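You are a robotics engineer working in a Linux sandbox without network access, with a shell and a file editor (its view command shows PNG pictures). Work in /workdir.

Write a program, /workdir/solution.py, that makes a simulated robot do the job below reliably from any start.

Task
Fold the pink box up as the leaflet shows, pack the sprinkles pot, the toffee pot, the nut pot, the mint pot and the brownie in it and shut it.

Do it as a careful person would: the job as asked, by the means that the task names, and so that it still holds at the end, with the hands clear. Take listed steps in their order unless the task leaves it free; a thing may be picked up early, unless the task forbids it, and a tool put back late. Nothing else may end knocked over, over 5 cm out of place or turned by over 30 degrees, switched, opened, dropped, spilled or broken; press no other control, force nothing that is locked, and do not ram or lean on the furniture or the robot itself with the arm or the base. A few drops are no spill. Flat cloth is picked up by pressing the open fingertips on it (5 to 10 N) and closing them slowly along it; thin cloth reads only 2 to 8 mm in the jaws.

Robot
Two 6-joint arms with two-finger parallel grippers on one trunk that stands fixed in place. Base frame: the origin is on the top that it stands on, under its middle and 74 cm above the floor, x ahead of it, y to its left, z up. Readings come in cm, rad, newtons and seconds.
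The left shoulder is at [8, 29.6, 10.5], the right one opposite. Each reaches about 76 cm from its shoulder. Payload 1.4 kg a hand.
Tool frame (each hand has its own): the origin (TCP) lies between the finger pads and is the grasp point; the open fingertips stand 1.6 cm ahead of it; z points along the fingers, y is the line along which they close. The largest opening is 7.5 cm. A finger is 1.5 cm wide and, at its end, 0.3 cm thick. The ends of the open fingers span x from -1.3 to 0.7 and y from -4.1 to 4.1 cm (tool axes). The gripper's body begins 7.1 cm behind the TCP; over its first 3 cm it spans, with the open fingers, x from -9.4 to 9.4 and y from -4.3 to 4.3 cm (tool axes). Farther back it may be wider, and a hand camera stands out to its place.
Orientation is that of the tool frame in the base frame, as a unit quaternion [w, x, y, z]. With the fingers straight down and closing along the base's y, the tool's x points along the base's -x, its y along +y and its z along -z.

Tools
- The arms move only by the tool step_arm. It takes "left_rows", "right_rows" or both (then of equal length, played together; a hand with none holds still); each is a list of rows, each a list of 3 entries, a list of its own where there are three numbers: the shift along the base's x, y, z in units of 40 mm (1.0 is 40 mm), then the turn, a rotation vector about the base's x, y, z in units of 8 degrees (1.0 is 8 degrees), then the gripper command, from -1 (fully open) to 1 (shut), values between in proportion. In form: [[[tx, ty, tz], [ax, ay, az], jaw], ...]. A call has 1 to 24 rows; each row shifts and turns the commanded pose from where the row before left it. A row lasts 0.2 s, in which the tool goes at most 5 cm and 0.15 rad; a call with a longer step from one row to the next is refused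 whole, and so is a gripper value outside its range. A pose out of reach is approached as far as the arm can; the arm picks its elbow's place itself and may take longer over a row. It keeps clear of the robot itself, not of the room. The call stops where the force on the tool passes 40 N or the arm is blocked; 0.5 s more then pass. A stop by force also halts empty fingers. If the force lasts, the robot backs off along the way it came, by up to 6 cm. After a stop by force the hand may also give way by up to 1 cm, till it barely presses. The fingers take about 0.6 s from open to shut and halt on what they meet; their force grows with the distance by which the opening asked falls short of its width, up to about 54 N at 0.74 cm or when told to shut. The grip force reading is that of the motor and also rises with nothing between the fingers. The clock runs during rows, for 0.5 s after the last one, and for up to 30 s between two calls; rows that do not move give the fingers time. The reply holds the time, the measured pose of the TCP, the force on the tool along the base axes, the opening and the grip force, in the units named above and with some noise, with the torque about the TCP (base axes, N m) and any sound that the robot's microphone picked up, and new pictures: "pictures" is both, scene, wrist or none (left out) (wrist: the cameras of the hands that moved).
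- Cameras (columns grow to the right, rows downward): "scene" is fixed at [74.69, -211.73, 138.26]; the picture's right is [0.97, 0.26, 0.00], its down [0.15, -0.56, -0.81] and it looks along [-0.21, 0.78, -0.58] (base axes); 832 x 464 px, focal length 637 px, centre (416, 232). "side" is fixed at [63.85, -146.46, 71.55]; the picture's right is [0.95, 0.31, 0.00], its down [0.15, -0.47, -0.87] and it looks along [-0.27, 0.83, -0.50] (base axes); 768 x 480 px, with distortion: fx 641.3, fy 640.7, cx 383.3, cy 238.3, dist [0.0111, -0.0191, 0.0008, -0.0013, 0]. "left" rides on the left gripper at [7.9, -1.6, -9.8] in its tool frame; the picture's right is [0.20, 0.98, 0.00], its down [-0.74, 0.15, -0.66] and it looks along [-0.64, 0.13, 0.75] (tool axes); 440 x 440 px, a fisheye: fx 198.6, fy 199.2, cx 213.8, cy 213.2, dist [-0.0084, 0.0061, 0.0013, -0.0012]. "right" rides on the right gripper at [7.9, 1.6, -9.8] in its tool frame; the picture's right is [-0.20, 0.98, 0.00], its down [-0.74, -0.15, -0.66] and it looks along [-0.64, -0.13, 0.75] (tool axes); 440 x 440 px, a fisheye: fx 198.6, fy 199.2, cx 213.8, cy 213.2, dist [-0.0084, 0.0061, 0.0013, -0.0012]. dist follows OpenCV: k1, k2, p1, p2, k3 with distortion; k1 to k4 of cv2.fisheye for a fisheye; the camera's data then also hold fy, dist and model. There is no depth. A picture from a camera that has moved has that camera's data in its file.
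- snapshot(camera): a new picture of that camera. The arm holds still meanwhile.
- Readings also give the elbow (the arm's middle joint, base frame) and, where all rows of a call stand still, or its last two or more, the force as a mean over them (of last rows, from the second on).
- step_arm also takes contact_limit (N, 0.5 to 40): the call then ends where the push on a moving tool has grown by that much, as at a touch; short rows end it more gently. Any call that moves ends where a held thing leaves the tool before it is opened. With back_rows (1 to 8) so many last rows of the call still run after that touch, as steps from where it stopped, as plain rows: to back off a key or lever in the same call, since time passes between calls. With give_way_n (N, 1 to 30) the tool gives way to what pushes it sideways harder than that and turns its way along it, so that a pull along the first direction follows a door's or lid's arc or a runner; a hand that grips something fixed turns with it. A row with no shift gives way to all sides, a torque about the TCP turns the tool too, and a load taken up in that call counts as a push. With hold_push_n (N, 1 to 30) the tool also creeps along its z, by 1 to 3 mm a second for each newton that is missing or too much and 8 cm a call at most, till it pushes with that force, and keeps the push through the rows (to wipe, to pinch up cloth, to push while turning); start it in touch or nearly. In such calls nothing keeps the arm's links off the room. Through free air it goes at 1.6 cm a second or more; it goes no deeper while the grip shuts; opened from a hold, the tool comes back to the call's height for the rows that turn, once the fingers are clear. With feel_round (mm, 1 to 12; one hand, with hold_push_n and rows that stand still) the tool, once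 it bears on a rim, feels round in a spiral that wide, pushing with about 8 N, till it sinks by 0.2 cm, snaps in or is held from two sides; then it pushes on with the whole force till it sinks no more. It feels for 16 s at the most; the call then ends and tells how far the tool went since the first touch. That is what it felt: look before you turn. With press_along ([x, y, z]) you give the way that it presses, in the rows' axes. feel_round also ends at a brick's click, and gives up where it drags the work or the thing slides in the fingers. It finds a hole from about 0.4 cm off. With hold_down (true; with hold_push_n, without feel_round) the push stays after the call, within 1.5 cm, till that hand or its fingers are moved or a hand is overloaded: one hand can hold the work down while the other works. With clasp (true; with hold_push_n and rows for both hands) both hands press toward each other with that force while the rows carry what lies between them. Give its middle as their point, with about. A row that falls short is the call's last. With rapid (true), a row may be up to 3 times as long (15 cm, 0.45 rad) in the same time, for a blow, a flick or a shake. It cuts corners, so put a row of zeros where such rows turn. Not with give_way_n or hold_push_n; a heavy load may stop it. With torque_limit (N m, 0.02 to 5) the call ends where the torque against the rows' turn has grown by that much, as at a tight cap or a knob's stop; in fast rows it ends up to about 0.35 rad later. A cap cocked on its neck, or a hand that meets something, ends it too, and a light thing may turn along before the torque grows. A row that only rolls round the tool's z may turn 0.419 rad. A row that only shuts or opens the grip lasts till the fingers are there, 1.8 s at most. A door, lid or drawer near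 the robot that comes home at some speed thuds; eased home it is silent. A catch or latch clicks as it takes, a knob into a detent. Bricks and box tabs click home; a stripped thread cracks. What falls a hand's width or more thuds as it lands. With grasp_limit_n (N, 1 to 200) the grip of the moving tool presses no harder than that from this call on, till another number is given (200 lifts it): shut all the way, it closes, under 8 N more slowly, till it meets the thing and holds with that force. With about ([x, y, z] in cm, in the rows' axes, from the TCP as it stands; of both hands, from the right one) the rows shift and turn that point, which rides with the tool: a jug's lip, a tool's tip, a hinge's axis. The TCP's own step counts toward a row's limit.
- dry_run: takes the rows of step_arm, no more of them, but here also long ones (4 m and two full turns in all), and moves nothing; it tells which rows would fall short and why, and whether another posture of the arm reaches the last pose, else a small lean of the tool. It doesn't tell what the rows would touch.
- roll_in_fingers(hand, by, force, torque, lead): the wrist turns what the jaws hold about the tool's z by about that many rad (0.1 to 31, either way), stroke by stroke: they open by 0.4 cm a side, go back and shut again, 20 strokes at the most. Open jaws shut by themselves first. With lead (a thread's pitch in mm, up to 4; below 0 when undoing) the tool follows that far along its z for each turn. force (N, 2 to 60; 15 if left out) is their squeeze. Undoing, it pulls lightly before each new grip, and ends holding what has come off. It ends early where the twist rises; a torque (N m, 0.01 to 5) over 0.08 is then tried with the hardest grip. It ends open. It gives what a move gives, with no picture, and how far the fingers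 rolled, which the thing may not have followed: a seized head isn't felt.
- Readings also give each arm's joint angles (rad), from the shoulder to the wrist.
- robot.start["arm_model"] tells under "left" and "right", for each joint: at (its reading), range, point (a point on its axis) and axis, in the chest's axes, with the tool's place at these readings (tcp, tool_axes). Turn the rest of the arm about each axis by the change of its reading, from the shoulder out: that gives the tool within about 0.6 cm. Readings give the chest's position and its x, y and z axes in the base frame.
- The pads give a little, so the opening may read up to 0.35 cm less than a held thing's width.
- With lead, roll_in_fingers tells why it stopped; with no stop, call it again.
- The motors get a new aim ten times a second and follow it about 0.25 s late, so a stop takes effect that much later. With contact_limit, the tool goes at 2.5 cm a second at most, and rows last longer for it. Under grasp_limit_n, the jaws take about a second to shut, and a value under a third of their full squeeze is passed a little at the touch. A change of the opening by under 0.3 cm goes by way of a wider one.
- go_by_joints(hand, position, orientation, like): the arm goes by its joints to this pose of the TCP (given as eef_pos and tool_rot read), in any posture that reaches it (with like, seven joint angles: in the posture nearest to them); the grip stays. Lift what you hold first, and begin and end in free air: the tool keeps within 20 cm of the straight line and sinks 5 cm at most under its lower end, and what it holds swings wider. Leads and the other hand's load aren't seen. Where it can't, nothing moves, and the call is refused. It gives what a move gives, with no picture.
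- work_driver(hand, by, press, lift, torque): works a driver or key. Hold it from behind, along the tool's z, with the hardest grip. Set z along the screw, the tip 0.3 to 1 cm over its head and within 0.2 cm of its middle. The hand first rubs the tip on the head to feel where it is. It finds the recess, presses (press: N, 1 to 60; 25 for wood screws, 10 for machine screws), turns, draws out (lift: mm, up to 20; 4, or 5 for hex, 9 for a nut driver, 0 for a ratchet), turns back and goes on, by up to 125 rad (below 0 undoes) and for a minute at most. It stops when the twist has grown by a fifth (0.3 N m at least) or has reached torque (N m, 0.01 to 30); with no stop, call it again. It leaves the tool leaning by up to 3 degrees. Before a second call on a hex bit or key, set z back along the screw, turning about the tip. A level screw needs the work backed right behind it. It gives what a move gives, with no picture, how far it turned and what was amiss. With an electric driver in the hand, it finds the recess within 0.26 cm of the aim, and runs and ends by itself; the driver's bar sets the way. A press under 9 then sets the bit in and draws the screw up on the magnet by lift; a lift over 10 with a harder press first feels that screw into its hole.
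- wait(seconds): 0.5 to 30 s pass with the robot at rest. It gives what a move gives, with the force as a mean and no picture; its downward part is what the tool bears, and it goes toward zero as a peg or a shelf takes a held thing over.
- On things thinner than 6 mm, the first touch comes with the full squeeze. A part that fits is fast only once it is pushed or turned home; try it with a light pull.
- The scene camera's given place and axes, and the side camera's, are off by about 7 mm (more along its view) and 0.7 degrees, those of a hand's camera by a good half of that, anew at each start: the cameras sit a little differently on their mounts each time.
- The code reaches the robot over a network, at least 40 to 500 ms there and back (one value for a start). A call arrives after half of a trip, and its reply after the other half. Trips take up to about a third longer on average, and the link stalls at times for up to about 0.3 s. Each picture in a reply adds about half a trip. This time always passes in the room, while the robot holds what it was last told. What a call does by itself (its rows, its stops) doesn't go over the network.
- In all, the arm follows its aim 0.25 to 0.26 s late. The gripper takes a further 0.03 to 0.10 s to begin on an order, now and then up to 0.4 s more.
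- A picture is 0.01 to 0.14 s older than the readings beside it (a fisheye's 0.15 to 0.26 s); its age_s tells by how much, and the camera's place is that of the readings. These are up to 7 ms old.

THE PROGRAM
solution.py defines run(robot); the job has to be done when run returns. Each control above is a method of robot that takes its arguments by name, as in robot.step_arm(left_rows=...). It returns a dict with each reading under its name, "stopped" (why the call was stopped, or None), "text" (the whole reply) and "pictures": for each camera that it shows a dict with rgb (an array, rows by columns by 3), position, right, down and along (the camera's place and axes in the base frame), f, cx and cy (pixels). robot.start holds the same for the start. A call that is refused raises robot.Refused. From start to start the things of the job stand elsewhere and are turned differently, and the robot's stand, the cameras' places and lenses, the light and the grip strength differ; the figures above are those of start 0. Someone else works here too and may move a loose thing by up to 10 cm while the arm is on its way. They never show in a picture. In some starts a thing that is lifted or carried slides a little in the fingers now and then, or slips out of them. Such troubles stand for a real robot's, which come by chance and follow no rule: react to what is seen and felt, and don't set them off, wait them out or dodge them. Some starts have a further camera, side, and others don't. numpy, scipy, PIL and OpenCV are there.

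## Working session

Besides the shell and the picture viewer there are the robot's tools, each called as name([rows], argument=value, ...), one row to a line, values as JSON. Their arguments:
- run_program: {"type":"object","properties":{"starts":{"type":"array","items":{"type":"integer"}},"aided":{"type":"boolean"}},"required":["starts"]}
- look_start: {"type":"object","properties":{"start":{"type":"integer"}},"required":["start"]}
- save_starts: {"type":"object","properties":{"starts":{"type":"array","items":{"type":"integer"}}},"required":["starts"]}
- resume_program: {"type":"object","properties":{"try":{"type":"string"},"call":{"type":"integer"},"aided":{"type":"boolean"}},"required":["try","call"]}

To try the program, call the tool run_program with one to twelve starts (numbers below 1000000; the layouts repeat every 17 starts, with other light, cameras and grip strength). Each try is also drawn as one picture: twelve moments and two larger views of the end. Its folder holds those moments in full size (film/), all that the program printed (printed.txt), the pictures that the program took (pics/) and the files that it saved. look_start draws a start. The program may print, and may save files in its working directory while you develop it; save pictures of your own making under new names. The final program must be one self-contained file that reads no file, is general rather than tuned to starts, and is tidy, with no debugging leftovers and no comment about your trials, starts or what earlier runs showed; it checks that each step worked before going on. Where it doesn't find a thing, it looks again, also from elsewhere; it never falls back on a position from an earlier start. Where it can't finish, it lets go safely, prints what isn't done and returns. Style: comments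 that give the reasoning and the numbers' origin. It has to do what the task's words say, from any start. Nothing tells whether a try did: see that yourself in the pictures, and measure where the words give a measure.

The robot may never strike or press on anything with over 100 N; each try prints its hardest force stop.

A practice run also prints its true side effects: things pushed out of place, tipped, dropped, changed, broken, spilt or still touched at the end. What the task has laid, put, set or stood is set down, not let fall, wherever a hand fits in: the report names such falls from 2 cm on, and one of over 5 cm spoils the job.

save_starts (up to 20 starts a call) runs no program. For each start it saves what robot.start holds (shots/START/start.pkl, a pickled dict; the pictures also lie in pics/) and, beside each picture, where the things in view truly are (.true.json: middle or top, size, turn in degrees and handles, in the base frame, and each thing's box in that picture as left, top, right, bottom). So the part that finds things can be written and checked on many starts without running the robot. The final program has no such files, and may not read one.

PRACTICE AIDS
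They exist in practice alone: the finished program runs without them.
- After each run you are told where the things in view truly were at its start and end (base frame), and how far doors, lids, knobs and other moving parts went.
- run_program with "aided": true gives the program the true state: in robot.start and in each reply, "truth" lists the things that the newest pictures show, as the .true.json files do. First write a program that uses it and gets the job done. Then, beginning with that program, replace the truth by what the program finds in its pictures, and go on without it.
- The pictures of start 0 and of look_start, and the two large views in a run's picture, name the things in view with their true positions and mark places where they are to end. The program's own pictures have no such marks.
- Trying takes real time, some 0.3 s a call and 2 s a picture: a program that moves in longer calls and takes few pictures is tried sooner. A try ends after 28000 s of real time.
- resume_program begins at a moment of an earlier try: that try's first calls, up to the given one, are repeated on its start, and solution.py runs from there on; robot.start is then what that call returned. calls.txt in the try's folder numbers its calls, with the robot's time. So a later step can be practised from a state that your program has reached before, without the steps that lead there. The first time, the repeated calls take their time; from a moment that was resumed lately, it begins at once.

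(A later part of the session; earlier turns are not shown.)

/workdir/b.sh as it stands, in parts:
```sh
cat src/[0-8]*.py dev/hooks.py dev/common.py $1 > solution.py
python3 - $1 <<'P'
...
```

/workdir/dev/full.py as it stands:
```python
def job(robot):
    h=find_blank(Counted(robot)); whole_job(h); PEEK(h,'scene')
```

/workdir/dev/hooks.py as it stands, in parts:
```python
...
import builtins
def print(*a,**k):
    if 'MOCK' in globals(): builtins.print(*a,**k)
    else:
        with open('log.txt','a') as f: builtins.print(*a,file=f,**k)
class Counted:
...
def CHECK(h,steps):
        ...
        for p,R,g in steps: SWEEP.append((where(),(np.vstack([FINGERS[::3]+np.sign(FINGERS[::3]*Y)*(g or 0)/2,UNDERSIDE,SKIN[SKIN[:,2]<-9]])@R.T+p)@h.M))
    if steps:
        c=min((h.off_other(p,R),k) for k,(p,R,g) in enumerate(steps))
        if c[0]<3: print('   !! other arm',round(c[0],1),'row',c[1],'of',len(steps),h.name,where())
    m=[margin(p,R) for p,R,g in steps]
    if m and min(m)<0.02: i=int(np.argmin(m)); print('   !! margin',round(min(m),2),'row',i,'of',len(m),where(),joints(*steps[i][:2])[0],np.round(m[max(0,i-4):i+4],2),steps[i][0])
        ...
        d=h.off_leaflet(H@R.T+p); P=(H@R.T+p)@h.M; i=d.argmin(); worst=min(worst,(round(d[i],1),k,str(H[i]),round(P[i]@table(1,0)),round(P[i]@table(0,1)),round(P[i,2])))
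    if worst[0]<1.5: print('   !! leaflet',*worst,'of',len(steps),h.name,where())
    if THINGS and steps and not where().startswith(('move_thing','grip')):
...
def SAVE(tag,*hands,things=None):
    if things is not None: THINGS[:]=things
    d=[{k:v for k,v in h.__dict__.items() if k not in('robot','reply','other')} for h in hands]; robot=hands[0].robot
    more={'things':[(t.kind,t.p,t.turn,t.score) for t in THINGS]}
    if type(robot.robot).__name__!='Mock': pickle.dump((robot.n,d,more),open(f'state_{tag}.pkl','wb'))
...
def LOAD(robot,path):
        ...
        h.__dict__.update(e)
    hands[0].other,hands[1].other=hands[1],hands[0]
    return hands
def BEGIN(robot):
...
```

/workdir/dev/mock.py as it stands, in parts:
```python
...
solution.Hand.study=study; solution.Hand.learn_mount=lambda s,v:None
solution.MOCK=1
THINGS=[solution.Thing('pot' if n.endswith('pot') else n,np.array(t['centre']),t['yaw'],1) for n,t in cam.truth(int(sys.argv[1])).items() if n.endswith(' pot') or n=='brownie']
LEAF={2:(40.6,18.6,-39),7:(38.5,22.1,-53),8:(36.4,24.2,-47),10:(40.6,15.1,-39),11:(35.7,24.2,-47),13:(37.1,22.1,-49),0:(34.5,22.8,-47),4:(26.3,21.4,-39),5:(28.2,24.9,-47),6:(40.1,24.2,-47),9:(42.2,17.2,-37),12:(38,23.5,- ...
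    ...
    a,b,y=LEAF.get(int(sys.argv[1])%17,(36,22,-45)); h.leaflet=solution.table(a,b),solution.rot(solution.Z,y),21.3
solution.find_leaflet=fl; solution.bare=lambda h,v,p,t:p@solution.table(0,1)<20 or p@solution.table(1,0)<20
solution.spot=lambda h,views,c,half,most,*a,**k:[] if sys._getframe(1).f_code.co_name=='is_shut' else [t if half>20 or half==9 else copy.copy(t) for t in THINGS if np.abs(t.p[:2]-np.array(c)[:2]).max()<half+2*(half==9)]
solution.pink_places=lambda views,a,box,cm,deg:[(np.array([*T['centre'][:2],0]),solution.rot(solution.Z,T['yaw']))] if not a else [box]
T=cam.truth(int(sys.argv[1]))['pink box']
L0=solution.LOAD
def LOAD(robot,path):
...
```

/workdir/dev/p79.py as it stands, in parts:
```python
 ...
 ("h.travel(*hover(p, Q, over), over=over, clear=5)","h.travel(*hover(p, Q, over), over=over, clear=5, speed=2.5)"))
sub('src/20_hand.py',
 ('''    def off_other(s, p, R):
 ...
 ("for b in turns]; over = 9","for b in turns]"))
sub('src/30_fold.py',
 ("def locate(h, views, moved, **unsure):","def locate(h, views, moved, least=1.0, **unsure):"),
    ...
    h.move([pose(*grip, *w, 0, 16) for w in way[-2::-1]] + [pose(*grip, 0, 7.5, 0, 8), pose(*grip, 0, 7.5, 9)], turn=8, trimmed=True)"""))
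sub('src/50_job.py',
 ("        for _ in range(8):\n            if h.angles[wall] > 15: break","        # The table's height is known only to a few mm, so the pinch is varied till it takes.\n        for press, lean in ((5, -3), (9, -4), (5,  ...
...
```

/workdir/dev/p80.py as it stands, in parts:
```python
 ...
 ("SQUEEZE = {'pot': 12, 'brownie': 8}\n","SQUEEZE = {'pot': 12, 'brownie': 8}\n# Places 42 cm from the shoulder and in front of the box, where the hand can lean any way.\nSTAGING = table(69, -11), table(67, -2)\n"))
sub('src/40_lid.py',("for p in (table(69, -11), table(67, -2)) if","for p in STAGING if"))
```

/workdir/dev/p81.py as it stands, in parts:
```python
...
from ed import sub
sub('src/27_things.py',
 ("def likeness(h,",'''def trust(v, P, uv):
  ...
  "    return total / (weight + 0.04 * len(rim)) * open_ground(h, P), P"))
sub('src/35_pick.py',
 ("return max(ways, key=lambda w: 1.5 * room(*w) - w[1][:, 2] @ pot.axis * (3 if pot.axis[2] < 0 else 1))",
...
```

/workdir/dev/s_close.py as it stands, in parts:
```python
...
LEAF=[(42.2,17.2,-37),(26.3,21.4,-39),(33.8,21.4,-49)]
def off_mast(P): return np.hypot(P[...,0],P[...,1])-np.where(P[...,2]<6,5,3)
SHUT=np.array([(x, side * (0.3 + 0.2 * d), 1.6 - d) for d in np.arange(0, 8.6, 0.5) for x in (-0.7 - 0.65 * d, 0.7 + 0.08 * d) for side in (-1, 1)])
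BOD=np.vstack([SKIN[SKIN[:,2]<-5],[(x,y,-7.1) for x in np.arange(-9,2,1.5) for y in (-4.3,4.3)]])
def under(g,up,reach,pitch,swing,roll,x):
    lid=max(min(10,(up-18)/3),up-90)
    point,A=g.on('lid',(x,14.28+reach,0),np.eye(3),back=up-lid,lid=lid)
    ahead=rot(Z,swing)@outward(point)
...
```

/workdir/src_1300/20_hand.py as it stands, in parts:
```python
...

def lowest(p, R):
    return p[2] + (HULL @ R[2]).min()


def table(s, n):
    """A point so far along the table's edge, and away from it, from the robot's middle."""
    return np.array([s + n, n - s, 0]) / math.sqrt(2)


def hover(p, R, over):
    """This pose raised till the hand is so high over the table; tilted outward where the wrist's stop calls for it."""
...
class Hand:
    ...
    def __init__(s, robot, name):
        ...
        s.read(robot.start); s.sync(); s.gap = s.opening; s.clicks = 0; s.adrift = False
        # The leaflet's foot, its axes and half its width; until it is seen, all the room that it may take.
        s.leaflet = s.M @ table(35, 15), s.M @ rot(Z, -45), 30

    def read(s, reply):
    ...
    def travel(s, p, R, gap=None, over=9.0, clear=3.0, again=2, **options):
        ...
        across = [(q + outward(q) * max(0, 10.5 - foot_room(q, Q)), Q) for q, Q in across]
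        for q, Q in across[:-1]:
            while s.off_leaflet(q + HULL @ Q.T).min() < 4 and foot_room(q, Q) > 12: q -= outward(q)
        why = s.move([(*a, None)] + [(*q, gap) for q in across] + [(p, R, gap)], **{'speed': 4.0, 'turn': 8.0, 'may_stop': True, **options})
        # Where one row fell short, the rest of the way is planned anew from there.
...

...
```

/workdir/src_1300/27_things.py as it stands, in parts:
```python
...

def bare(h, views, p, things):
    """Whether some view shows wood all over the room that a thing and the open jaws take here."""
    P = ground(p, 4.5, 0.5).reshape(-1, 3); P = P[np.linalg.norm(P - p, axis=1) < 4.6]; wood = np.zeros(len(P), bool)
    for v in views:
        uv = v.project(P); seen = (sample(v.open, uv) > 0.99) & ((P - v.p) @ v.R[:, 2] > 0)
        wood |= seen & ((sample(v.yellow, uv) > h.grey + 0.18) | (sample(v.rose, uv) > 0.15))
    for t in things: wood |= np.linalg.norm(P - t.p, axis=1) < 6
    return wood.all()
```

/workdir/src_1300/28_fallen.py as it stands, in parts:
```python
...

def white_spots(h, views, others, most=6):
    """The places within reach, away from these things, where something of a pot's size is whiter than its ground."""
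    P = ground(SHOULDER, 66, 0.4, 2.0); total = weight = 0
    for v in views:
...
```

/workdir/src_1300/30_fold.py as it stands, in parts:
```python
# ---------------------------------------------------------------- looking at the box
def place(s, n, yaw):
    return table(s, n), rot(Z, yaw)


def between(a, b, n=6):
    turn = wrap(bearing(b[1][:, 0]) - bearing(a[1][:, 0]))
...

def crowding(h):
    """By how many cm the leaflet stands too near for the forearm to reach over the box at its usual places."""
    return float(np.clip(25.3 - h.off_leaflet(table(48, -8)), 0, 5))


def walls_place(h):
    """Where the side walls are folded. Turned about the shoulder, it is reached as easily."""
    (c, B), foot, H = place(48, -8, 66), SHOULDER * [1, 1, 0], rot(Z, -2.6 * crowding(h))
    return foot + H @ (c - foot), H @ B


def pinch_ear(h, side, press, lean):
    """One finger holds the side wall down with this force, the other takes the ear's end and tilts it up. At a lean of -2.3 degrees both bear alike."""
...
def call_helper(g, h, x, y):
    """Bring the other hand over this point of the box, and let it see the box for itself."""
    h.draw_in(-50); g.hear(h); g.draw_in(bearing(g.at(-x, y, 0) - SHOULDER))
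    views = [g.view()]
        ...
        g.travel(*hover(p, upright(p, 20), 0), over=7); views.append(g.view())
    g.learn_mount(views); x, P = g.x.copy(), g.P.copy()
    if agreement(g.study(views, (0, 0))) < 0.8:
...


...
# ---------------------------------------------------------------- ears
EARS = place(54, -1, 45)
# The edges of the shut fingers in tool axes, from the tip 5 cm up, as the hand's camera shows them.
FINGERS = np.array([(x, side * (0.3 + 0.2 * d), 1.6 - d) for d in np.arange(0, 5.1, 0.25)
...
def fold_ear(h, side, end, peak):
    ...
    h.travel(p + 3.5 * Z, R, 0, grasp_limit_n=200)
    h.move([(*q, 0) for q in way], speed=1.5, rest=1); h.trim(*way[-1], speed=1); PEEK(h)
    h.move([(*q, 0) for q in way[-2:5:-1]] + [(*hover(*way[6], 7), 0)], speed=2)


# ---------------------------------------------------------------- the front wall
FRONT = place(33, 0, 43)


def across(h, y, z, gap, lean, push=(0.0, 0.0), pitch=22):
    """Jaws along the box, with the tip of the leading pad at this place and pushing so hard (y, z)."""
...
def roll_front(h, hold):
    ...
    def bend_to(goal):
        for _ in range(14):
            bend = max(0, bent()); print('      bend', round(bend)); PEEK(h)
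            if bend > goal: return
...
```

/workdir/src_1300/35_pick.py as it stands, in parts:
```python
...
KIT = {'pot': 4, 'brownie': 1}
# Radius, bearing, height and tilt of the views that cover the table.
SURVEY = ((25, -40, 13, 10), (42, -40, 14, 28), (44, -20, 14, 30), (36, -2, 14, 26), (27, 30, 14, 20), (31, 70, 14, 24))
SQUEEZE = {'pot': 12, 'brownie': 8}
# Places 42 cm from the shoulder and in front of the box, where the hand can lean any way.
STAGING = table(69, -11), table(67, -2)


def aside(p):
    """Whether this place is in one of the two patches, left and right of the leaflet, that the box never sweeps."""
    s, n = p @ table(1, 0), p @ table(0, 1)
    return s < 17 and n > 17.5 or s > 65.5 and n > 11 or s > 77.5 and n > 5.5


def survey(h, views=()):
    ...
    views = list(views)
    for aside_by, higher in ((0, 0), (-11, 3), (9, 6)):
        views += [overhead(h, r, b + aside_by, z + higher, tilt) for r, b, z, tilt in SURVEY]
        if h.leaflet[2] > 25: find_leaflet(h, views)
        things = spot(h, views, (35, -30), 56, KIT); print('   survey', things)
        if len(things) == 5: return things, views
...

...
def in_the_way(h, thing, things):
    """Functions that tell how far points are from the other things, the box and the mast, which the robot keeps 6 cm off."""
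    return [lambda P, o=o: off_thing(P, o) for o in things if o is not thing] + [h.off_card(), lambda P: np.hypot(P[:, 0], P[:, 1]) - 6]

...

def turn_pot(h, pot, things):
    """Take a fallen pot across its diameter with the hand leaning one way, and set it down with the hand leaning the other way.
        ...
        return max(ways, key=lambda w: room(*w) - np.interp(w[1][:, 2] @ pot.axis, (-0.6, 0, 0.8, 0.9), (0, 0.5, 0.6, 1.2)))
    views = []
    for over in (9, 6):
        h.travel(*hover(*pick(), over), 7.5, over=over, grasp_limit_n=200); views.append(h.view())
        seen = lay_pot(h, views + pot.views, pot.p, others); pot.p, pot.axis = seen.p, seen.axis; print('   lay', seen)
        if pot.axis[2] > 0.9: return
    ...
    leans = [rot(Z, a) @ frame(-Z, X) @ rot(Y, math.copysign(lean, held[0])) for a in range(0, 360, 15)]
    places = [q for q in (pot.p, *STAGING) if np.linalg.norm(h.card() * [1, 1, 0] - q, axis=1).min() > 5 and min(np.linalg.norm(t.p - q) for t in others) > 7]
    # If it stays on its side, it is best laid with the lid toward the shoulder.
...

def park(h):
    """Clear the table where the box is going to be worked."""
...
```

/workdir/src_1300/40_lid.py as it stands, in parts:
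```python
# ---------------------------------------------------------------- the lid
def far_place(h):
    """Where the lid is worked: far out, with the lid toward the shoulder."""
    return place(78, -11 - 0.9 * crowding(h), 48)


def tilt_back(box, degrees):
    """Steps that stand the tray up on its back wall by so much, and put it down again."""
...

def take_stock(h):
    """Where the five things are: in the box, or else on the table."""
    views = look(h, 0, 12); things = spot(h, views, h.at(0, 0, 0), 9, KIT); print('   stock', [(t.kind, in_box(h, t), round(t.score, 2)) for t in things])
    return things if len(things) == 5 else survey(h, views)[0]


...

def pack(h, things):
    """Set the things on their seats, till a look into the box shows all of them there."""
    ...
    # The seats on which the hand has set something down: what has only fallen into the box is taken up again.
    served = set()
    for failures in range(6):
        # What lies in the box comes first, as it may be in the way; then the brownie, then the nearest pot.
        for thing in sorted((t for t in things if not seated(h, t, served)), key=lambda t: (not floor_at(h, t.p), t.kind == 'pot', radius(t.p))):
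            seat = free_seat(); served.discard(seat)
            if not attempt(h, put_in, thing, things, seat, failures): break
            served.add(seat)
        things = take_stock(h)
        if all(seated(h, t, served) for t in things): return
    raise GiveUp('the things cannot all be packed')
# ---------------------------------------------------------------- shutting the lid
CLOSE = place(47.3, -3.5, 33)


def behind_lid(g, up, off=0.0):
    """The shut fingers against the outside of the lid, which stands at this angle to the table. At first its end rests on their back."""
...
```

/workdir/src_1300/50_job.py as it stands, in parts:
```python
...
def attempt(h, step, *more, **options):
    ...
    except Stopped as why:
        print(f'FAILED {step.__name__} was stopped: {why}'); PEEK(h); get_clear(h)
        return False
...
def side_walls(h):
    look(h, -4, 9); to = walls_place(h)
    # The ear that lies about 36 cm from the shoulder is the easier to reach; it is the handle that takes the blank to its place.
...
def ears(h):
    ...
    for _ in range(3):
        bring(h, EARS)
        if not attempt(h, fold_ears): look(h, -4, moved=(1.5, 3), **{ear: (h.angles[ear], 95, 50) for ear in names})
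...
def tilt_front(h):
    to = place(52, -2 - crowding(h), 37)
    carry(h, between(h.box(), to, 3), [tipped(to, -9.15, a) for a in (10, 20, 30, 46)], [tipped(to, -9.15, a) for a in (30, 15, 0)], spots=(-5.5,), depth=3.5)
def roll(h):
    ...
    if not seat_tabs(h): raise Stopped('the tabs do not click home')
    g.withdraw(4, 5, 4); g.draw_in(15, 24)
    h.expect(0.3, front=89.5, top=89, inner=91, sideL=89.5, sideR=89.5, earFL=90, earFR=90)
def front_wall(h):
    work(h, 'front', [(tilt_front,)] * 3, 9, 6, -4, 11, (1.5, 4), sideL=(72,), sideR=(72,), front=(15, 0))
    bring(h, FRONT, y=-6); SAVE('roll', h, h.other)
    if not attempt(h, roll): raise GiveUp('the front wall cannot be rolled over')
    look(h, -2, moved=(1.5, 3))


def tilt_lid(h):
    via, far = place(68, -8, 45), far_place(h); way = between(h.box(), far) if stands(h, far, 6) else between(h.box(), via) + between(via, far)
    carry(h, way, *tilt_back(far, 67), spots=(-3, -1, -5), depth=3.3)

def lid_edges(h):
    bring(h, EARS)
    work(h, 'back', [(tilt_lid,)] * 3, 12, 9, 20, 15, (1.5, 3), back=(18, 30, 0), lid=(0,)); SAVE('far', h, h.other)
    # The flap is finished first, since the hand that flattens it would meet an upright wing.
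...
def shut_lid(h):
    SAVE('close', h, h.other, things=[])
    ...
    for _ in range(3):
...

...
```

```bash
cd /workdir && cat > src/24_plan.py <<'E'


# ---------------------------------------------------------------- where the work is done
def table(s, n):
    """A point so far along the table's edge, and away from it, for a robot that is turned by 45 degrees to that edge."""
    return np.array([s + n, n - s, 0]) / math.sqrt(2)


def place(p, yaw):
    return np.array([p[0], p[1], 0.0]), rot(Z, yaw)


def swung(box, degrees):
    """This place of the box, turned about the shoulder: there it is reached just as well."""
    foot, H = SHOULDER * [1, 1, 0], rot(Z, degrees)
    return foot + H @ (box[0] - foot), H @ box[1]


class SlantwisePlan:
    """For a robot that stands slantwise at the table's edge, with the leaflet across the table.

    The wrist's stops leave each fold only a few cm of choice, so the box has a place for each step.
    Those at which both hands work are as near to the second one as the first allows."""
    # The leaflet's foot, its axes and half its width; until it is seen, all the room that it may take.
    leaflet = table(35, 15), rot(Z, -45), 30
    # Radius, bearing, height and tilt of the views that cover the table.
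    views = (25, -40, 13, 10), (42, -40, 14, 28), (44, -20, 14, 30), (36, -2, 14, 26), (27, 30, 14, 20), (31, 70, 14, 24)
    # The bearings at which the first and the second hand wait.
    waiting = -50, 15
    # Places 42 cm from the shoulder and in front of the box, where the hand can lean any way.
    staging = table(69, -11), table(67, -2)
    spots = [table(s, n) for s in np.arange(2, 86, 1.2) for n in np.arange(6, 26, 1.2)]

    def __init__(s, h=None):
        # By so many cm the leaflet stands too near for the forearm to reach over the box.
        crowding = float(np.clip(25.3 - h.off_leaflet(table(48, -8)), 0, 5)) if h else 0
        s.walls, s.ears = swung(place(table(48, -8), 66), -2.6 * crowding), place(table(54, -1), 45)
        s.tilt, s.front = place(table(52, -2 - crowding), 37), place(table(33, 0), 43)
        s.way_out, s.far = place(table(68, -8), 45), place(table(78, -11 - 0.9 * crowding), 48)
        s.way_back, s.close = place(table(74, -3), 42), place(table(47.3, -3.5), 33)

    @staticmethod
    def aside(p):
        """How far this place is within one of the two patches, left and right of the leaflet, that the box never sweeps."""
        s, n = p @ table(1, 0), p @ table(0, 1)
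        return max(min(17 - s, n - 17.5), min(s - 65.5, n - 11), min(s - 77.5, n - 5.5))


class SquarePlan(SlantwisePlan):
    """For a robot that faces the table's edge, 40 cm ahead, with the leaflet at its back. The far places are swung to its side."""
    leaflet = np.array([-5.0, -24, 0]), rot(Z, 90), 23
    views = (36, -92, 14, 26), (38, -62, 14, 28), (23, -78, 13, 8), (26, -25, 14, 15), (27, 30, 14, 20), (31, 70, 14, 24)
    waiting = -68, -10
    staging = np.array([19.0, -71, 0]), np.array([28.0, -67, 0])
    spots = [np.array([x, y, 0]) for x in np.arange(-4.5, 34, 1.2) for y in np.arange(-77, 26, 1.2)]

    def __init__(s, h=None):
        super().__init__()
        # Here the lid has to stay 3 cm short of the leaflet.
        s.walls, s.front = place((25, -50), 33), place((24.8, -23.5), 41)
        # The front wall has to lie on the table while the tray is tilted.
        s.tilt = swung(s.tilt, -27)
        s.ears, s.way_out, s.far, s.way_back = swung(s.ears, -18), swung(s.way_out, -20), swung(s.far, -17.5), swung(s.way_back, -24)

    @staticmethod
    def aside(p):
        """The patches lie beside the box's far place, and between the two arms."""
        return max(min(-30 - p @ heading(30), -54 - p[1]), min(p[0] - 18, p[1] - 12))
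E
cat > src/26_start.py <<'E'


def first_sight(robot):
    """A picture that shows the blank, and where its middle is. Where an arm hides it from one camera, another sees it."""
    for again in (False, True):
        for name in ('scene', 'side', 'right', 'left'):
            if name not in robot.start['pictures']: continue
            pic = (robot.snapshot(camera=name) if again else robot.start)['pictures'][name]; middle = pink_middle(View(pic))
            if middle is not None: return pic, middle
    raise GiveUp('the pink blank is not to be seen')


def colour_cast(views):
    """On the scale from blue to yellow the card is as grey as paper, so it tells where grey lies in these pictures."""
    return np.median(np.concatenate([v.yellow[pink_mask(v) > 0] for v in views]))


def footing(plan, view):
    """How much of the ground that this plan needs shows as wood or card."""
    P = np.vstack([ground(p, 9, 1.5) for p in (plan.ears[0], plan.way_out[0], plan.way_back[0], *plan.staging)]); uv = view.project(P)
    good, seen = (sample(view.yellow, uv) > colour_cast([view]) + 0.3) | (sample(view.rose, uv) > 0.15), sample(view.open, uv)
    return ((good * seen).sum() + 5) / (seen.sum() + 10)


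def find_blank(right, left):
    """Find the blank from afar, then with the nearer hand, which is returned: it does most of the work.
    The blank is also the pattern that this arm is calibrated on."""
    pic, middle = first_sight(right.robot); h = right if middle[1] < 0 else left; far = View(h.picture(pic))
    h.plan = max(SlantwisePlan(), SquarePlan(), key=lambda plan: footing(plan, far)); h.leaflet = h.plan.leaflet
    h.put(pink_places([far], {}, (h.M @ middle - 8 * Y, np.eye(3)), 12, 180)[0]); h.other.hear(h)
    toward = float(np.clip(bearing(h.at(0, -6, 0) - SHOULDER), -45, 15))
    views = [overhead(h, r, toward + b, *rest) for r, b, *rest in ROUND[:2]]
    h.learn_mount(views)
    for v in views: h.place(v)
    h.put(pink_places(views + [far], {}, h.box(), 9, 180)[0]); h.study(views, (1, 0))
    for r, b, *rest in ROUND[2:]:
        views.append(overhead(h, r, toward + b, *rest)); locate(h, views[-1:], (0, 0))
    h.learn_mount(views); h.grey = colour_cast(views)
    return h
E
python3 - <<'E'
import sys; sys.path.insert(0,'dev')
from ed import sub
sub('src/20_hand.py',('''def table(s, n):
    """A point so far along the table's edge, and away from it, from the robot's middle."""
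    return np.array([s + n, n - s, 0]) / math.sqrt(2)


''',''),
('''        # The leaflet's foot, its axes and half its width; until it is seen, all the room that it may take.
        s.leaflet = s.M @ table(35, 15), s.M @ rot(Z, -45), 30
''','''        # These are set as they are found.
        s.other = s.plan = s.leaflet = s.grey = None; s.things = []
'''))
sub('src/30_fold.py',('''def place(s, n, yaw):
    return table(s, n), rot(Z, yaw)


''',''),('''def crowding(h):
    """By how many cm the leaflet stands too near for the forearm to reach over the box at its usual places."""
    return float(np.clip(25.3 - h.off_leaflet(table(48, -8)), 0, 5))


def walls_place(h):
    """Where the side walls are folded. Turned about the shoulder, it is reached as easily."""
    (c, B), foot, H = place(48, -8, 66), SHOULDER * [1, 1, 0], rot(Z, -2.6 * crowding(h))
    return foot + H @ (c - foot), H @ B


''',''),('EARS = place(54, -1, 45)\n',''),('FRONT = place(33, 0, 43)\n\n\n',''),
('h.draw_in(-50); g.hear(h)','h.draw_in(h.plan.waiting[0]); g.hear(h)'),
("g.learn_mount(views); x, P","g.learn_mount(views); g.grey = colour_cast(views); x, P"))
sub('src/40_lid.py',('''def far_place(h):
    """Where the lid is worked: far out, with the lid toward the shoulder."""
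    return place(78, -11 - 0.9 * crowding(h), 48)


''',''),('CLOSE = place(47.3, -3.5, 33)\n\n\n',''),('STAGING','h.plan.staging'),
('''def take_stock(h):
    """Where the five things are: in the box, or else on the table."""
    views = look(h, 0, 12); things = spot(h, views, h.at(0, 0, 0), 9, KIT); print('   stock', [(t.kind, in_box(h, t), round(t.score, 2)) for t in things])
    return things if len(things) == 5 else survey(h, views)[0]
''','''def take_stock(h):
    """Where the five things are, in the box or else on the table, and the views that show them."""
    views = look(h, 0, 12); things = spot(h, views, h.at(0, 0, 0), 9, KIT); print('   stock', [(t.kind, in_box(h, t), round(t.score, 2)) for t in things])
    return (things, views) if len(things) == 5 else survey(h, views)
'''),
('def pack(h, things):','def pack(h):'),
('''    served = set()
    for failures in range(6):
''','''    served, things = set(), h.things
    for failures in range(6):
'''),
('''            if not attempt(h, put_in, thing, things, seat, failures): break
            served.add(seat)
        things = take_stock(h)
''','''            if not attempt(h, put_in, thing, things, seat, failures): break
            served.add(seat)
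        things = h.things = take_stock(h)[0] if len(served) == 5 and not failures else stand_up(h, take_stock)
'''))
sub('src/35_pick.py',('''# Radius, bearing, height and tilt of the views that cover the table.
SURVEY = ((25, -40, 13, 10), (42, -40, 14, 28), (44, -20, 14, 30), (36, -2, 14, 26), (27, 30, 14, 20), (31, 70, 14, 24))
''',''),('''# Places 42 cm from the shoulder and in front of the box, where the hand can lean any way.
STAGING = table(69, -11), table(67, -2)


def aside(p):
    """Whether this place is in one of the two patches, left and right of the leaflet, that the box never sweeps."""
    s, n = p @ table(1, 0), p @ table(0, 1)
    return s < 17 and n > 17.5 or s > 65.5 and n > 11 or s > 77.5 and n > 5.5
''',''),
('''    for aside_by, higher in ((0, 0), (-11, 3), (9, 6)):
        views += [overhead(h, r, b + aside_by, z + higher, tilt) for r, b, z, tilt in SURVEY]
        if h.leaflet[2] > 25: find_leaflet(h, views)
        things = spot(h, views, (35, -30), 56, KIT);''','''    # A thing that stands scores 0.9, a pot on its side 0.7, and the table's grain 0.45.
    for aside_by, higher, least in ((0, 0, 0.72), (-11, 3, 0.65), (9, 6, 0.55)):
        views += [overhead(h, r, b + aside_by, z + higher, tilt) for r, b, z, tilt in h.plan.views]
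        if h.leaflet[2] > 25: find_leaflet(h, views)
        things = spot(h, views, (35, -30), 56, KIT, least);'''),
('*STAGING','*h.plan.staging'),('def turn_pot(h, pot, things):','def turn_pot(h, pot, things, views):'),
('''    views = []
    for over in (9, 6):
        h.travel(*hover(*pick(), over), 7.5, over=over, grasp_limit_n=200); views.append(h.view())
        seen = lay_pot(h, views + pot.views, pot.p, others)''','''    for over in (9, 6.5):
        h.travel(*hover(*pick(), over), 7.5, over=over, grasp_limit_n=200); views = views + [h.view()]
        seen = lay_pot(h, views, pot.p, others)'''))
s=open('src/35_pick.py').read(); s=s[:s.index('def park(h):')]+'''def stand_up(h, search):
    """After a mishap: the things as this search finds them, once every pot stands upright again."""
    for _ in range(6):
        things, views = search(h)
        lays = [(lay_pot(h, views, pot.p, [t for t in things if t is not pot]), pot) for pot in things if pot.kind == 'pot']
        lay, pot = max(lays, key=lambda pair: pair[0].score * (pair[0].axis[2] < 0.9)); print('   lays', [pair[0] for pair in lays])
        # A fallen pot scores 2.4 at least, and clutter up to 1.8.
        if lay.axis[2] > 0.9 or lay.score < 2: return things
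        pot.p, pot.axis = lay.p, lay.axis; attempt(h, turn_pot, pot, things, views)
    raise GiveUp('a pot has fallen over and cannot be stood up')


def hand_over(h, thing, things, goals, failures):
    """The same as move_thing, but by the other hand."""
    g = h.other; call_helper(g, h, 0, 26)
    theirs = [Thing(t.kind, MIRROR @ t.p, -t.turn) for t in things]; fetched = theirs[things.index(thing)]
    move_thing(g, fetched, theirs, lambda: [(MIRROR @ p, None, less) for p, _, less in goals()], failures)
    thing.p, thing.turn = MIRROR @ fetched.p, -fetched.turn
    g.draw_in(h.plan.waiting[1])


def park(h):
    """Clear the table where the box is going to be worked."""
    things, views = survey(h); h.plan = type(h.plan)(h)
    spots = [p for p in h.plan.spots if radius(p) < 62 and h.plan.aside(p) > 0.8 and h.off_leaflet(p) > 5.5]
    spots = [p for p in spots if min(h.off_other(*hover(p, upright(p, 15), z)) for z in (1, 8)) > 3 and bare(h, views, p, things)]; print('   spots', len(spots))
    def nearest_spot():
        # The open jaws need 1.8 cm between two things, and more at the brownie's corners.
        def crowded(p): return max([0] + [(6.4 if o.kind == thing.kind else 7.4) - np.linalg.norm(p - o.p) for o in things if o is not thing])
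        # The other hand cannot get past the first one's foot.
        free = [p for p in spots if mover is move_thing or radius(MIRROR @ p) < 45]
        if not free or min(map(crowded, free)) > 1: raise GiveUp('there is no room to set the things aside')
        # The fingers that fold the right front ear pass low over the corner of a patch.
        ear = h.plan.ears[0] + h.plan.ears[1] @ [13, -13, 0]
        def cost(p): return radius(p) + 0.4 * np.linalg.norm(p - thing.p) + 40 * crowded(p) + 20 * (np.linalg.norm(p - ear) < 6)
        return [(min(free, key=cost), None, 0)]
    failures, done = 0, []
    while failures < 6:
        todo = sorted((t for t in things if h.plan.aside(t.p) < 0 and t not in done), key=lambda t: radius(t.p)); h.things = things
        if not todo: return
        thing = todo[0]; done.append(thing)
        # The mast stands at a bearing of 101 degrees, 31 cm from the shoulder, and the arm cannot reach behind it.
        mover = hand_over if bearing(thing.p - SHOULDER) > 85 and thing.p[1] > 0 else move_thing
        if not attempt(h, mover, thing, things, nearest_spot, failures): things, failures = stand_up(h, survey), failures + 1
    raise GiveUp('the things cannot be set aside')
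'''
open('src/35_pick.py','w').write(s)
s=open('src/28_fallen.py').read(); open('src/28_fallen.py','w').write(s[:s.index('\n\ndef white_spots')])
sub('src/50_job.py',('to = walls_place(h)','to = h.plan.walls'),('bring(h, EARS)','bring(h, h.plan.ears)'),('to = place(52, -2 - crowding(h), 37)','to = h.plan.tilt'),
('bring(h, FRONT,','bring(h, h.plan.front,'),('g.draw_in(15, 24)','g.draw_in(h.plan.waiting[1], 24)'),('via, far = place(68, -8, 45), far_place(h)','via, far = h.plan.way_out, h.plan.far'),('far_place(h)','h.plan.far'),
('''    if not attempt(h, roll): raise GiveUp('the front wall cannot be rolled over')
    look(h, -2, moved=(1.5, 3))
''','''    if not attempt(h, roll): raise GiveUp('the front wall cannot be rolled over')
'''),
('''def lid_edges(h):
    bring''','''def lid_edges(h):
    look(h, -2, moved=(1.5, 3))
    if h.angles['back'] < 12: bring'''),
("    SAVE('close', h, h.other, things=[])\n",""))
s=open('src/50_job.py').read(); s=s[:s.index('def whole_job')]+'''def packing(h):
    bring(h, h.plan.close, h.plan.way_back, 2, spots=(0.6,)); SAVE('there', h, h.other)
    pack(h)


# In the leaflet's order.
STEPS = ((park, 'making room for the box'), (side_walls, 'folding the side walls'), (ears, 'folding the ears in'), (front_wall, 'rolling the front wall over'),
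         (lid_edges, 'folding the back wall, the flap and the wings'), (packing, 'packing the pots and the brownie'), (shut_lid, 'shutting the lid'))


def run(robot):
    right, left = Hand(robot, 'right'), Hand(robot, 'left'); right.other, left.other = left, right
    h, todo = right, list(STEPS)
    try:
        h = find_blank(right, left)
        while todo:
            # Each step goes on from the state that the box is in, so one that was stopped can be begun again.
            if not any(attempt(h, todo[0][0]) for _ in range(3)): raise GiveUp('the arm is stopped again and again')
            SAVE(todo[0][0].__name__, h, h.other)
            todo.pop(0)
        print('Done: the box is folded, packed and shut.')
    except (GiveUp, Stopped, robot.Refused) as why:
        print(f'Giving up, since {why}. Not done: {", ".join(words for _, words in todo)}.'); TRACE()
        if h.leaflet: get_clear(h)
'''
open('src/50_job.py','w').write(s)
sub('src/50_job.py',("print(f'FAILED {step.__name__} was stopped: {why}')","print(f'{step.__name__} was stopped: {why}'); TRACE()"))
E
grep -n "place" src/35_pick.py | head -20
```

```text
8:    """All five things, and the views that show them. If one is missing, the hand looks from other places too."""
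25:    """The TCP's place when the pads, 1.1 cm from their tips, lie just under the thing's top."""
94:    goals() lists the places for it, each with its turn (None: any) and what it counts less than the first."""
97:        ways, places = [], goals()
100:            for goal, turn, less in places:
120:    for place, Q in ((goal, Q), (thing.p, R)):
121:        thing.p, thing.turn, R = place, thing.turn + bearing(Q[:, 0]) - bearing(R[:, 0]), Q; p = holding(h, thing, Q) + high * Z
128:    if thing.p is not goal or not held or not refind(h, thing, things): raise Stopped(f'a {thing.kind} has not got to its place')
135:    def pose(place, axis, R, spare=0.0):
137:        return place + Z * (floor_at(h, place) + middle_height(axis) + spare) + math.copysign(0.5, pot.axis[2]) * axis - 0.6 * R[:, 2], R
152:    places = [q for q in (pot.p, *h.plan.staging) if np.linalg.norm(h.card() * [1, 1, 0] - q, axis=1).min() > 5 and min(np.linalg.norm(t.p - q) for t in others) > 7]
154:    ways = [pose(q, Q @ held, Q, 0.15) for q in places or [pot.p] for Q in leans]
```

```bash
cd /workdir && python3 - <<'E'
import sys,re,glob; sys.path.insert(0,'dev')
from ed import sub
s=open('src/35_pick.py').read(); a=s.index('def stand_up'); b=s.index('def hand_over')
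s=s[:a]+'''def stand_up(h, search, sure=()):
    """After a mishap: the things as this search finds them, once every pot stands upright again. At the sure places one is known to."""
    for _ in range(7):
        things, views = search(h)
        for pot in (t for t in things if t.kind == 'pot' and all(np.linalg.norm(t.p - p) > 2.3 for p in sure)):
            seen = lay_pot(h, views, pot.p, [t for t in things if t is not pot]); print('   lies', seen)
            # A fallen pot scores 2.4 at least, and clutter up to 1.8.
            if seen.axis[2] < 0.9 and seen.score > 2: break
        else: return things
        pot.p, pot.axis = seen.p, seen.axis; attempt(h, turn_pot, pot, things, views)
        if pot.axis[2] > 0.9: sure = [*sure, pot.p]
    raise GiveUp('a pot has fallen over and cannot be stood up')


'''+s[b:]
open('src/35_pick.py','w').write(s)
sub('src/35_pick.py',('for place, Q in ((goal','for to, Q in ((goal'),('R = place, thing.turn','R = to, thing.turn'),('def pose(place, axis','def pose(at, axis'),('return place + Z * (floor_at(h, place)','return at + Z * (floor_at(h, at)'))
sub('src/40_lid.py',('''        things = h.things = take_stock(h)[0] if len(served) == 5 and not failures else stand_up(h, take_stock)
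        if all(seated(h, t, served) for t in things): return
''','''        else:
            if all(seated(h, t, served) for t in take_stock(h)[0]): return
        things = h.things = stand_up(h, take_stock, [h.at(*seat, 0) for seat in served])
'''))
sub('src/30_fold.py',("print('      bend', round(bend)); PEEK(h)","print('      bend', round(bend))"),("h.trim(*way[-1], speed=1); PEEK(h)","h.trim(*way[-1], speed=1)"))
for f in glob.glob('src/*.py'):
    s=open(f).read(); s=re.sub(r"print\('( |plan|REFUSED)",r"DBG('\1",s); open(f,'w').write(s)
sub('dev/hooks.py',('''def print(*a,**k):
    if 'MOCK' in globals(): builtins.print(*a,**k)
    else:
''','''def DBG(*a): print(*a)
def TRACE():
    import traceback; e=sys.exc_info()[1]; print('FAILED',repr(e)[:200],[f'{f.name}:{f.lineno}' for f in traceback.extract_tb(e.__traceback__)][1:])
def print(*a,**k):
    if 'MOCK' in globals(): builtins.print(*a,**k)
    else:
        if str(a[0]).startswith(('Done','Giving')): builtins.print(*a,**k)
'''),
('''    if worst[0]<1.5:''','''    if steps:
        c=min(np.hypot(*(p+SKIN@R.T)[:,:2].T).min() for p,R,g in steps)
        if c<6: print('   !! mast',round(c,1),h.name,where())
    if worst[0]<1.5:'''),
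("    if things is not None: THINGS[:]=things\n","    THINGS[:]=things or ([] if tag=='packing' else hands[0].things)\n"),("not in('robot','reply','other')","not in('robot','reply','other','plan','things')"),
("more={'things'","more={'plan':type(hands[0].plan).__name__,'things'"),
("    hands[0].other,hands[1].other=hands[1],hands[0]\n","    hands[0].other,hands[1].other=hands[1],hands[0]; hands[0].things=THINGS[:]; hands[0].plan=globals()[more.get('plan','SlantwisePlan')](hands[0])\n"))
open('dev/common.py','w').write('''RUN=run
def BOTH(robot):
    r=Counted(robot); a,b=Hand(r,'right'),Hand(r,'left'); a.other,b.other=b,a; return find_blank(a,b)
def run(robot):
    try: job(robot)
    except (Stopped,GiveUp) as e:
        builtins.print('ABORT',repr(e)[:200]); TRACE()
''')
open('dev/full.py','w').write("def job(robot):\n    RUN(Counted(robot))\n")
sub('dev/mock.py',("np.array(t['centre']),t['yaw'],1)","M@np.array(t['centre']),M[1,1]*t['yaw'],1)"),("solution.MOCK=1\n","solution.MOCK=1; L1=int(sys.argv[1])%17==1; M=solution.MIRROR if L1 else np.eye(3)\n"),
("solution.bare=lambda h,v,p,t:p@","solution.bare=lambda h,v,p,t:L1 or p@"),
("[(np.array([*T['centre'][:2],0]),solution.rot(solution.Z,T['yaw']))]","[(M@np.array([*T['centre'][:2],0]),solution.rot(solution.Z,180-T['yaw'] if L1 else T['yaw']))]"),
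("T=cam.truth(int(sys.argv[1]))['pink box']","""T=cam.truth(int(sys.argv[1]))['pink box']
R0=solution.refind; solution.refind=lambda h,t,ts:True if h.plan is None else R0(h,t,ts)"""),("'DONE'","'Done','Giving','   spots'"))
E
sh b.sh dev/full.py; python3 - <<'E'
import sys; sys.path.insert(0,'dev'); sys.path.insert(0,'.')
import cam,os,numpy as np,solution as S
for n in sorted(map(int,os.listdir('shots'))):
    st=cam.start(n); R=type('R',(),{'start':st})(); pic,m=S.first_sight(R); h=S.Hand(R,'right' if m[1]<0 else 'left'); v=S.View(h.picture(pic))
    print(n,h.name,[round(float(S.footing(p,v)),2) for p in (S.SlantwisePlan(),S.SquarePlan())],end=' | ')
E
time python3 dev/mock.py 1
```

```text
0 right [0.93, 0.48] | 1 left [0.36, 0.89] | 2 right [0.91, 0.45] | 3 right [0.7, 0.63] | 4 right [0.89, 0.49] | 6 right [0.92, 0.45] | 7 right [0.84, 0.54] | 8 right [0.92, 0.5] | 9 right [0.94, 0.42] | 10 right [0.93, 0.54] | 11 right [0.92, 0.5] | 12 right [0.94, 0.83] | 13 right [0.66, 0.52] | 14 right [0.93, 0.58] | 15 right [0.91, 0.72] | 16 right [0.94, 0.72] | 17 right [0.94, 0.49] | 18 left [0.46, 0.92] | 19 right [0.89, 0.49] | 21 right [0.88, 0.42] | 35 left [0.41, 0.92] | 39 right [0.25, 0.21] | 1000 right [0.93, 0.61] | 123457 right [0.94, 0.47] |    spots 154
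   room [15.    0.99  0.99  0.  ]
   room [15.    0.99  0.99  0.  ]
   room [15.    1.    0.99  0.  ]
   room [15.    1.    0.99  0.  ]
   room [15.    1.    0.99  0.  ]
   room [15.    1.    0.99  0.  ]
   room [15.    0.94  1.    0.  ]
   room [15.    0.94  1.    0.  ]
   room [15.    0.91  1.    0.  ]
   !! mast 1.0 right move_thing:1624
   room [15.    0.91  1.    0.  ]
   !! mast 3.5 right move_thing:1638
=== saved park at call 120
plan pinch_ear:1224 4 0.28
plan lift_side:1240 0 0.3
plan pinch_ear:1224 1 0.29
   !! low -3.39 pinch_ear:1231
plan lift_side:1240 0 0.3
plan fold_side:1295 0 0.13
plan fold_side:1295 0 0.08
   !! margin -0.1 row 19 of 20 fold_side:1300 [-0.16  0.8   1.13  1.63  2.28  0.89] [ 0.13  0.12  0.05 -0.02 -0.1 ] [ 38.63 -43.61   6.83]
   !! margin -0.05 row 1 of 2 fold_side:1300 [-0.18  0.78  1.18  1.59  2.29  0.88] [-0.01 -0.05] [ 38.23 -44.21   6.13]
   !! margin -0.05 row 0 of 1 fold_side:1300 [-0.18  0.78  1.18  1.59  2.29  0.88] [-0.05] [ 38.23 -44.21   6.13]
   !! margin -0.05 row 0 of 1 fold_side:1300 [-0.18  0.78  1.18  1.59  2.29  0.88] [-0.05] [ 38.23 -44.21   6.13]
   !! margin -0.05 row 0 of 1 fold_side:1300 [-0.18  0.78  1.18  1.59  2.29  0.88] [-0.05] [ 38.23 -44.21   6.13]
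=== saved side_walls at call 199
plan carry:1324 0 0.3
   !! other arm -2.9 row 13 of 34 left fold_ear:1389
   !! margin -0.02 row 17 of 34 fold_ear:1389 [-0.84 -1.    2.33  0.83  1.71 -0.55] [ 0.07  0.03  0.   -0.01 -0.02 -0.01  0.01  0.04] [ 15.74 -47.7   20.14]
=== saved ears at call 258
plan carry:1324 2 -0.01
   !! margin -0.02 row 12 of 13 carry:1328 [-1.25  0.78  1.11  1.55  1.36  0.21] [ 0.38  0.29  0.19  0.09 -0.02] [ 21.05 -61.56   6.16]
plan carry:1324 42 0.27
=== saved roll at call 283
plan __init__:1431 0 0.3
=== saved front_wall at call 395
plan carry:1324 30 0.27
plan carry:1324 12 0.19
=== saved far at call 425
plan fold_edge:1753 20 0.09
plan (124, 3, 15, 1)
plan flatten:1279 18 0.09
plan fold_edge:1753 84 0.15
plan (130, np.float64(22.0), -33, 1)
plan fold_edge:1753 141 0.08
plan (120, np.float64(-22.0), 40, -1)
plan flatten:1279 0 0.3
plan flatten:1279 0 0.3
plan flatten:1279 0 0.3
plan flatten:1279 1 0.3
plan flatten:1279 1 0.3
plan flatten:1279 1 0.3
=== saved lid_edges at call 608
plan carry:1324 12 0.27
=== saved there at call 620
   room [15.  1.  1.  0.]
   room [15.  1.  1.  0.]
   room [0.   0.91 0.77 0.  ]
   room [0.   0.91 0.77 0.  ]
   room [0.   0.94 0.7  0.  ]
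   room [0.   0.94 0.7  0.  ]
   room [5.   0.97 0.69 0.  ]
   room [5.   0.97 0.69 0.  ]
   room [30.    0.96  0.77  0.  ]
   room [30.    0.96  0.77  0.  ]
=== saved packing at call 722
   !! other arm 2.7 row 2 of 3 right shut:1847
   !! other arm 2.6 row 1 of 2 right shut:1847
   !! other arm 2.6 row 0 of 2 right shut:1847
   !! other arm 2.7 row 0 of 2 right shut:1847
   !! other arm 2.8 row 0 of 2 right shut:1847
=== saved shut_lid at call 776
Done: the box is folded, packed and shut.
mock done
real	0m21.909s
user	0m21.932s
sys	0m0.176s
```

```bash
cd /workdir && python3 - <<'E'
import sys; sys.path.insert(0,'dev')
from ed import sub
sub('src/20_hand.py',('''        for q, Q in across[:-1]:
            while s.off_leaflet(q + HULL @ Q.T).min() < 4 and foot_room(q, Q) > 12: q -= outward(q)
''','''        def tight(q, Q): return s.off_leaflet(q + HULL @ Q.T).min() < 4 or off_mast(q + SKIN @ Q.T).min() < 1.5
        for q, Q in across[:-1]:
            while tight(q, Q) and foot_room(q, Q) > 12: q -= outward(q)
'''),('def lowest(p, R):','''def off_mast(P):
    """How far points are from the 6 cm round the mast that the robot keeps out of."""
    return np.hypot(P[:, 0], P[:, 1]) - 6


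def lowest(p, R):'''))
sub('src/35_pick.py',('the box and the mast, which the robot keeps 6 cm off.','the box and the mast.'),('lambda P: np.hypot(P[:, 0], P[:, 1]) - 6]','off_mast]'))
sub('src/26_start.py',('''def footing(plan, view):
    """How much of the ground that this plan needs shows as wood or card."""
    P = np.vstack([ground(p, 9, 1.5) for p in (plan.ears[0], plan.way_out[0], plan.way_back[0], *plan.staging)]); uv = view.project(P)
    good, seen = (sample(view.yellow, uv) > colour_cast([view]) + 0.3) | (sample(view.rose, uv) > 0.15), sample(view.open, uv)
    return ((good * seen).sum() + 5) / (seen.sum() + 10)
''','''def footing(plan, views):
    """How much of the ground that this plan needs shows as wood or card, as far as these views of one camera take it in."""
    P = np.vstack([ground(p, 6, 1.5) for p in (plan.way_out[0], plan.way_back[0], *plan.staging)]); grey = colour_cast(views)
    wood = np.any([shows_wood(v, P, grey) for v in views], 0); seen = np.any([sample(v.open, v.project(P)) > 0.99 for v in views], 0)
    return (wood.sum() + 15) / (seen.sum() + 30)
'''),('''    h.plan = max(SlantwisePlan(), SquarePlan(), key=lambda plan: footing(plan, far)); h.leaflet = h.plan.leaflet
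''','''    h.leaflet = SlantwisePlan.leaflet
'''),('''h.grey = colour_cast(views)
''','''h.grey = colour_cast(views)
    # The square plan has less room to spare, so it is taken only where the other clearly leaves the table.
    slantwise, square = [footing(plan(), views) + footing(plan(), [far]) for plan in (SlantwisePlan, SquarePlan)]; DBG('   footing', slantwise, square)
    h.plan = SquarePlan() if square > slantwise + 0.4 else SlantwisePlan(); h.leaflet = h.plan.leaflet
'''))
sub('src/27_things.py',('''def bare(h''','''def shows_wood(v, P, grey):
    """Whether this view shows wood or card at these points."""
    uv = v.project(P); seen = (sample(v.open, uv) > 0.99) & ((P - v.p) @ v.R[:, 2] > 0)
    return seen & ((sample(v.yellow, uv) > grey + 0.18) | (sample(v.rose, uv) > 0.15))


def bare(h'''),('''; wood = np.zeros(len(P), bool)
    for v in views:
        uv = v.project(P); seen = (sample(v.open, uv) > 0.99) & ((P - v.p) @ v.R[:, 2] > 0)
        wood |= seen & ((sample(v.yellow, uv) > h.grey + 0.18) | (sample(v.rose, uv) > 0.15))
''','''
    wood = np.any([shows_wood(v, P, h.grey) for v in views], 0)
'''))
sub('dev/mock.py',("solution.find_leaflet=fl;","solution.footing=lambda p,v:float(L1==(type(p).__name__=='SquarePlan')); solution.find_leaflet=fl;"))
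E
sh b.sh dev/full.py; python3 - <<'E'
import sys,glob; sys.path.insert(0,'dev'); sys.path.insert(0,'.')
import cam,os,off,numpy as np,solution as S
F=lambda vs:[round(float(S.footing(p,vs)),2) for p in (S.SlantwisePlan(),S.SquarePlan())]
for n in sorted(map(int,os.listdir('shots'))):
    st=cam.start(n); R=type('R',(),{'start':st})(); pic,m=S.first_sight(R); h=S.Hand(R,'right' if m[1]<0 else 'left'); v=S.View(h.picture(pic))
    print(n,F([v]),F([h.view(False)]) if n%17==1 else '',end=' | ')
print()
for st in (81,83,85,87,89,91):
    run=f'080_start{st}'; h,_=off.hand(run,'parked'); print(st,F([off.view(h,f) for f in sorted(glob.glob(f'runs/{run}/pics/0[01]*_right.png'))[1:9]]),end=' ')
E
python3 dev/mock.py 1 | grep -E '!!|Done|Giv' & python3 dev/mock.py 39 | grep -E '!!|Done|Giv|carry' > m39.txt; wait; echo; cat m39.txt
```

```text
0 [0.9, 0.4]  | 1 [0.28, 0.91] [0.18, 0.74] | 2 [0.86, 0.34]  | 3 [0.87, 0.46]  | 4 [0.83, 0.36]  | 6 [0.83, 0.31]  | 7 [0.76, 0.42]  | 8 [0.86, 0.4]  | 9 [0.94, 0.3]  | 10 [0.88, 0.47]  | 11 [0.85, 0.38]  | 12 [0.9, 0.68]  | 13 [0.83, 0.44]  | 14 [0.93, 0.5]  | 15 [0.85, 0.53]  | 16 [0.87, 0.49]  | 17 [0.89, 0.38]  | 18 [0.34, 0.92] [0.2, 0.77] | 19 [0.86, 0.36]  | 21 [0.77, 0.31]  | 35 [0.32, 0.94] [0.2, 0.75] | 39 [0.13, 0.23]  | 1000 [0.93, 0.56]  | 123457 [0.9, 0.36]  | 
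81 [0.96, 0.81] 83 [0.92, 0.32] 85 [0.95, 0.81] 87 [0.88, 0.5] 89 [0.8, 0.79] 91 [0.96, 0.39]    !! mast 5.2 right move_thing:1637
   !! mast 5.6 right move_thing:1651
   !! low -3.39 pinch_ear:1244
   !! margin -0.1 row 19 of 20 fold_side:1313 [-0.16  0.8   1.13  1.63  2.28  0.89] [ 0.13  0.12  0.05 -0.02 -0.1 ] [ 38.63 -43.61   6.83]
   !! margin -0.05 row 1 of 2 fold_side:1313 [-0.18  0.78  1.18  1.59  2.29  0.88] [-0.01 -0.05] [ 38.23 -44.21   6.13]
   !! margin -0.05 row 0 of 1 fold_side:1313 [-0.18  0.78  1.18  1.59  2.29  0.88] [-0.05] [ 38.23 -44.21   6.13]
   !! margin -0.05 row 0 of 1 fold_side:1313 [-0.18  0.78  1.18  1.59  2.29  0.88] [-0.05] [ 38.23 -44.21   6.13]
   !! margin -0.05 row 0 of 1 fold_side:1313 [-0.18  0.78  1.18  1.59  2.29  0.88] [-0.05] [ 38.23 -44.21   6.13]
   !! other arm -2.9 row 13 of 34 left fold_ear:1402
   !! margin -0.02 row 17 of 34 fold_ear:1402 [-0.84 -1.    2.33  0.83  1.71 -0.55] [ 0.07  0.03  0.   -0.01 -0.02 -0.01  0.01  0.04] [ 15.74 -47.7   20.14]
   !! margin -0.02 row 12 of 13 carry:1341 [-1.25  0.78  1.11  1.55  1.36  0.21] [ 0.38  0.29  0.19  0.09 -0.02] [ 21.05 -61.56   6.16]
   !! mast 2.1 right shut:1849
   !! other arm 2.7 row 2 of 3 right shut:1860
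   !! other arm 2.6 row 1 of 2 right shut:1860
   !! other arm 2.6 row 0 of 2 right shut:1860
   !! other arm 2.7 row 0 of 2 right shut:1860
   !! other arm 2.8 row 0 of 2 right shut:1860
Done: the box is folded, packed and shut.

   !! low -2.86 pinch_ear:1244
plan carry:1337 0 0.3
   !! margin -0.02 row 17 of 34 fold_ear:1402 [-0.53 -1.    2.33  0.83  1.71 -0.55] [ 0.07  0.03  0.   -0.01 -0.02 -0.01  0.01  0.04] [ 20.73 -43.82  20.14]
plan carry:1337 2 -0.01
   !! margin -0.02 row 12 of 13 carry:1341 [-0.78  0.78  1.11  1.55  1.36  0.21] [ 0.38  0.29  0.19  0.09 -0.02] [ 33.74 -51.28   6.16]
plan carry:1337 42 0.27
plan carry:1337 30 0.27
plan carry:1337 12 0.19
plan carry:1337 12 0.27
   !! mast 2.1 left shut:1849
   !! other arm 2.7 row 2 of 3 left shut:1860
   !! other arm 2.6 row 1 of 2 left shut:1860
   !! other arm 2.6 row 0 of 2 left shut:1860
   !! other arm 2.7 row 0 of 2 left shut:1860
   !! other arm 2.8 row 0 of 2 left shut:1860
Done: the box is folded, packed and shut.
```

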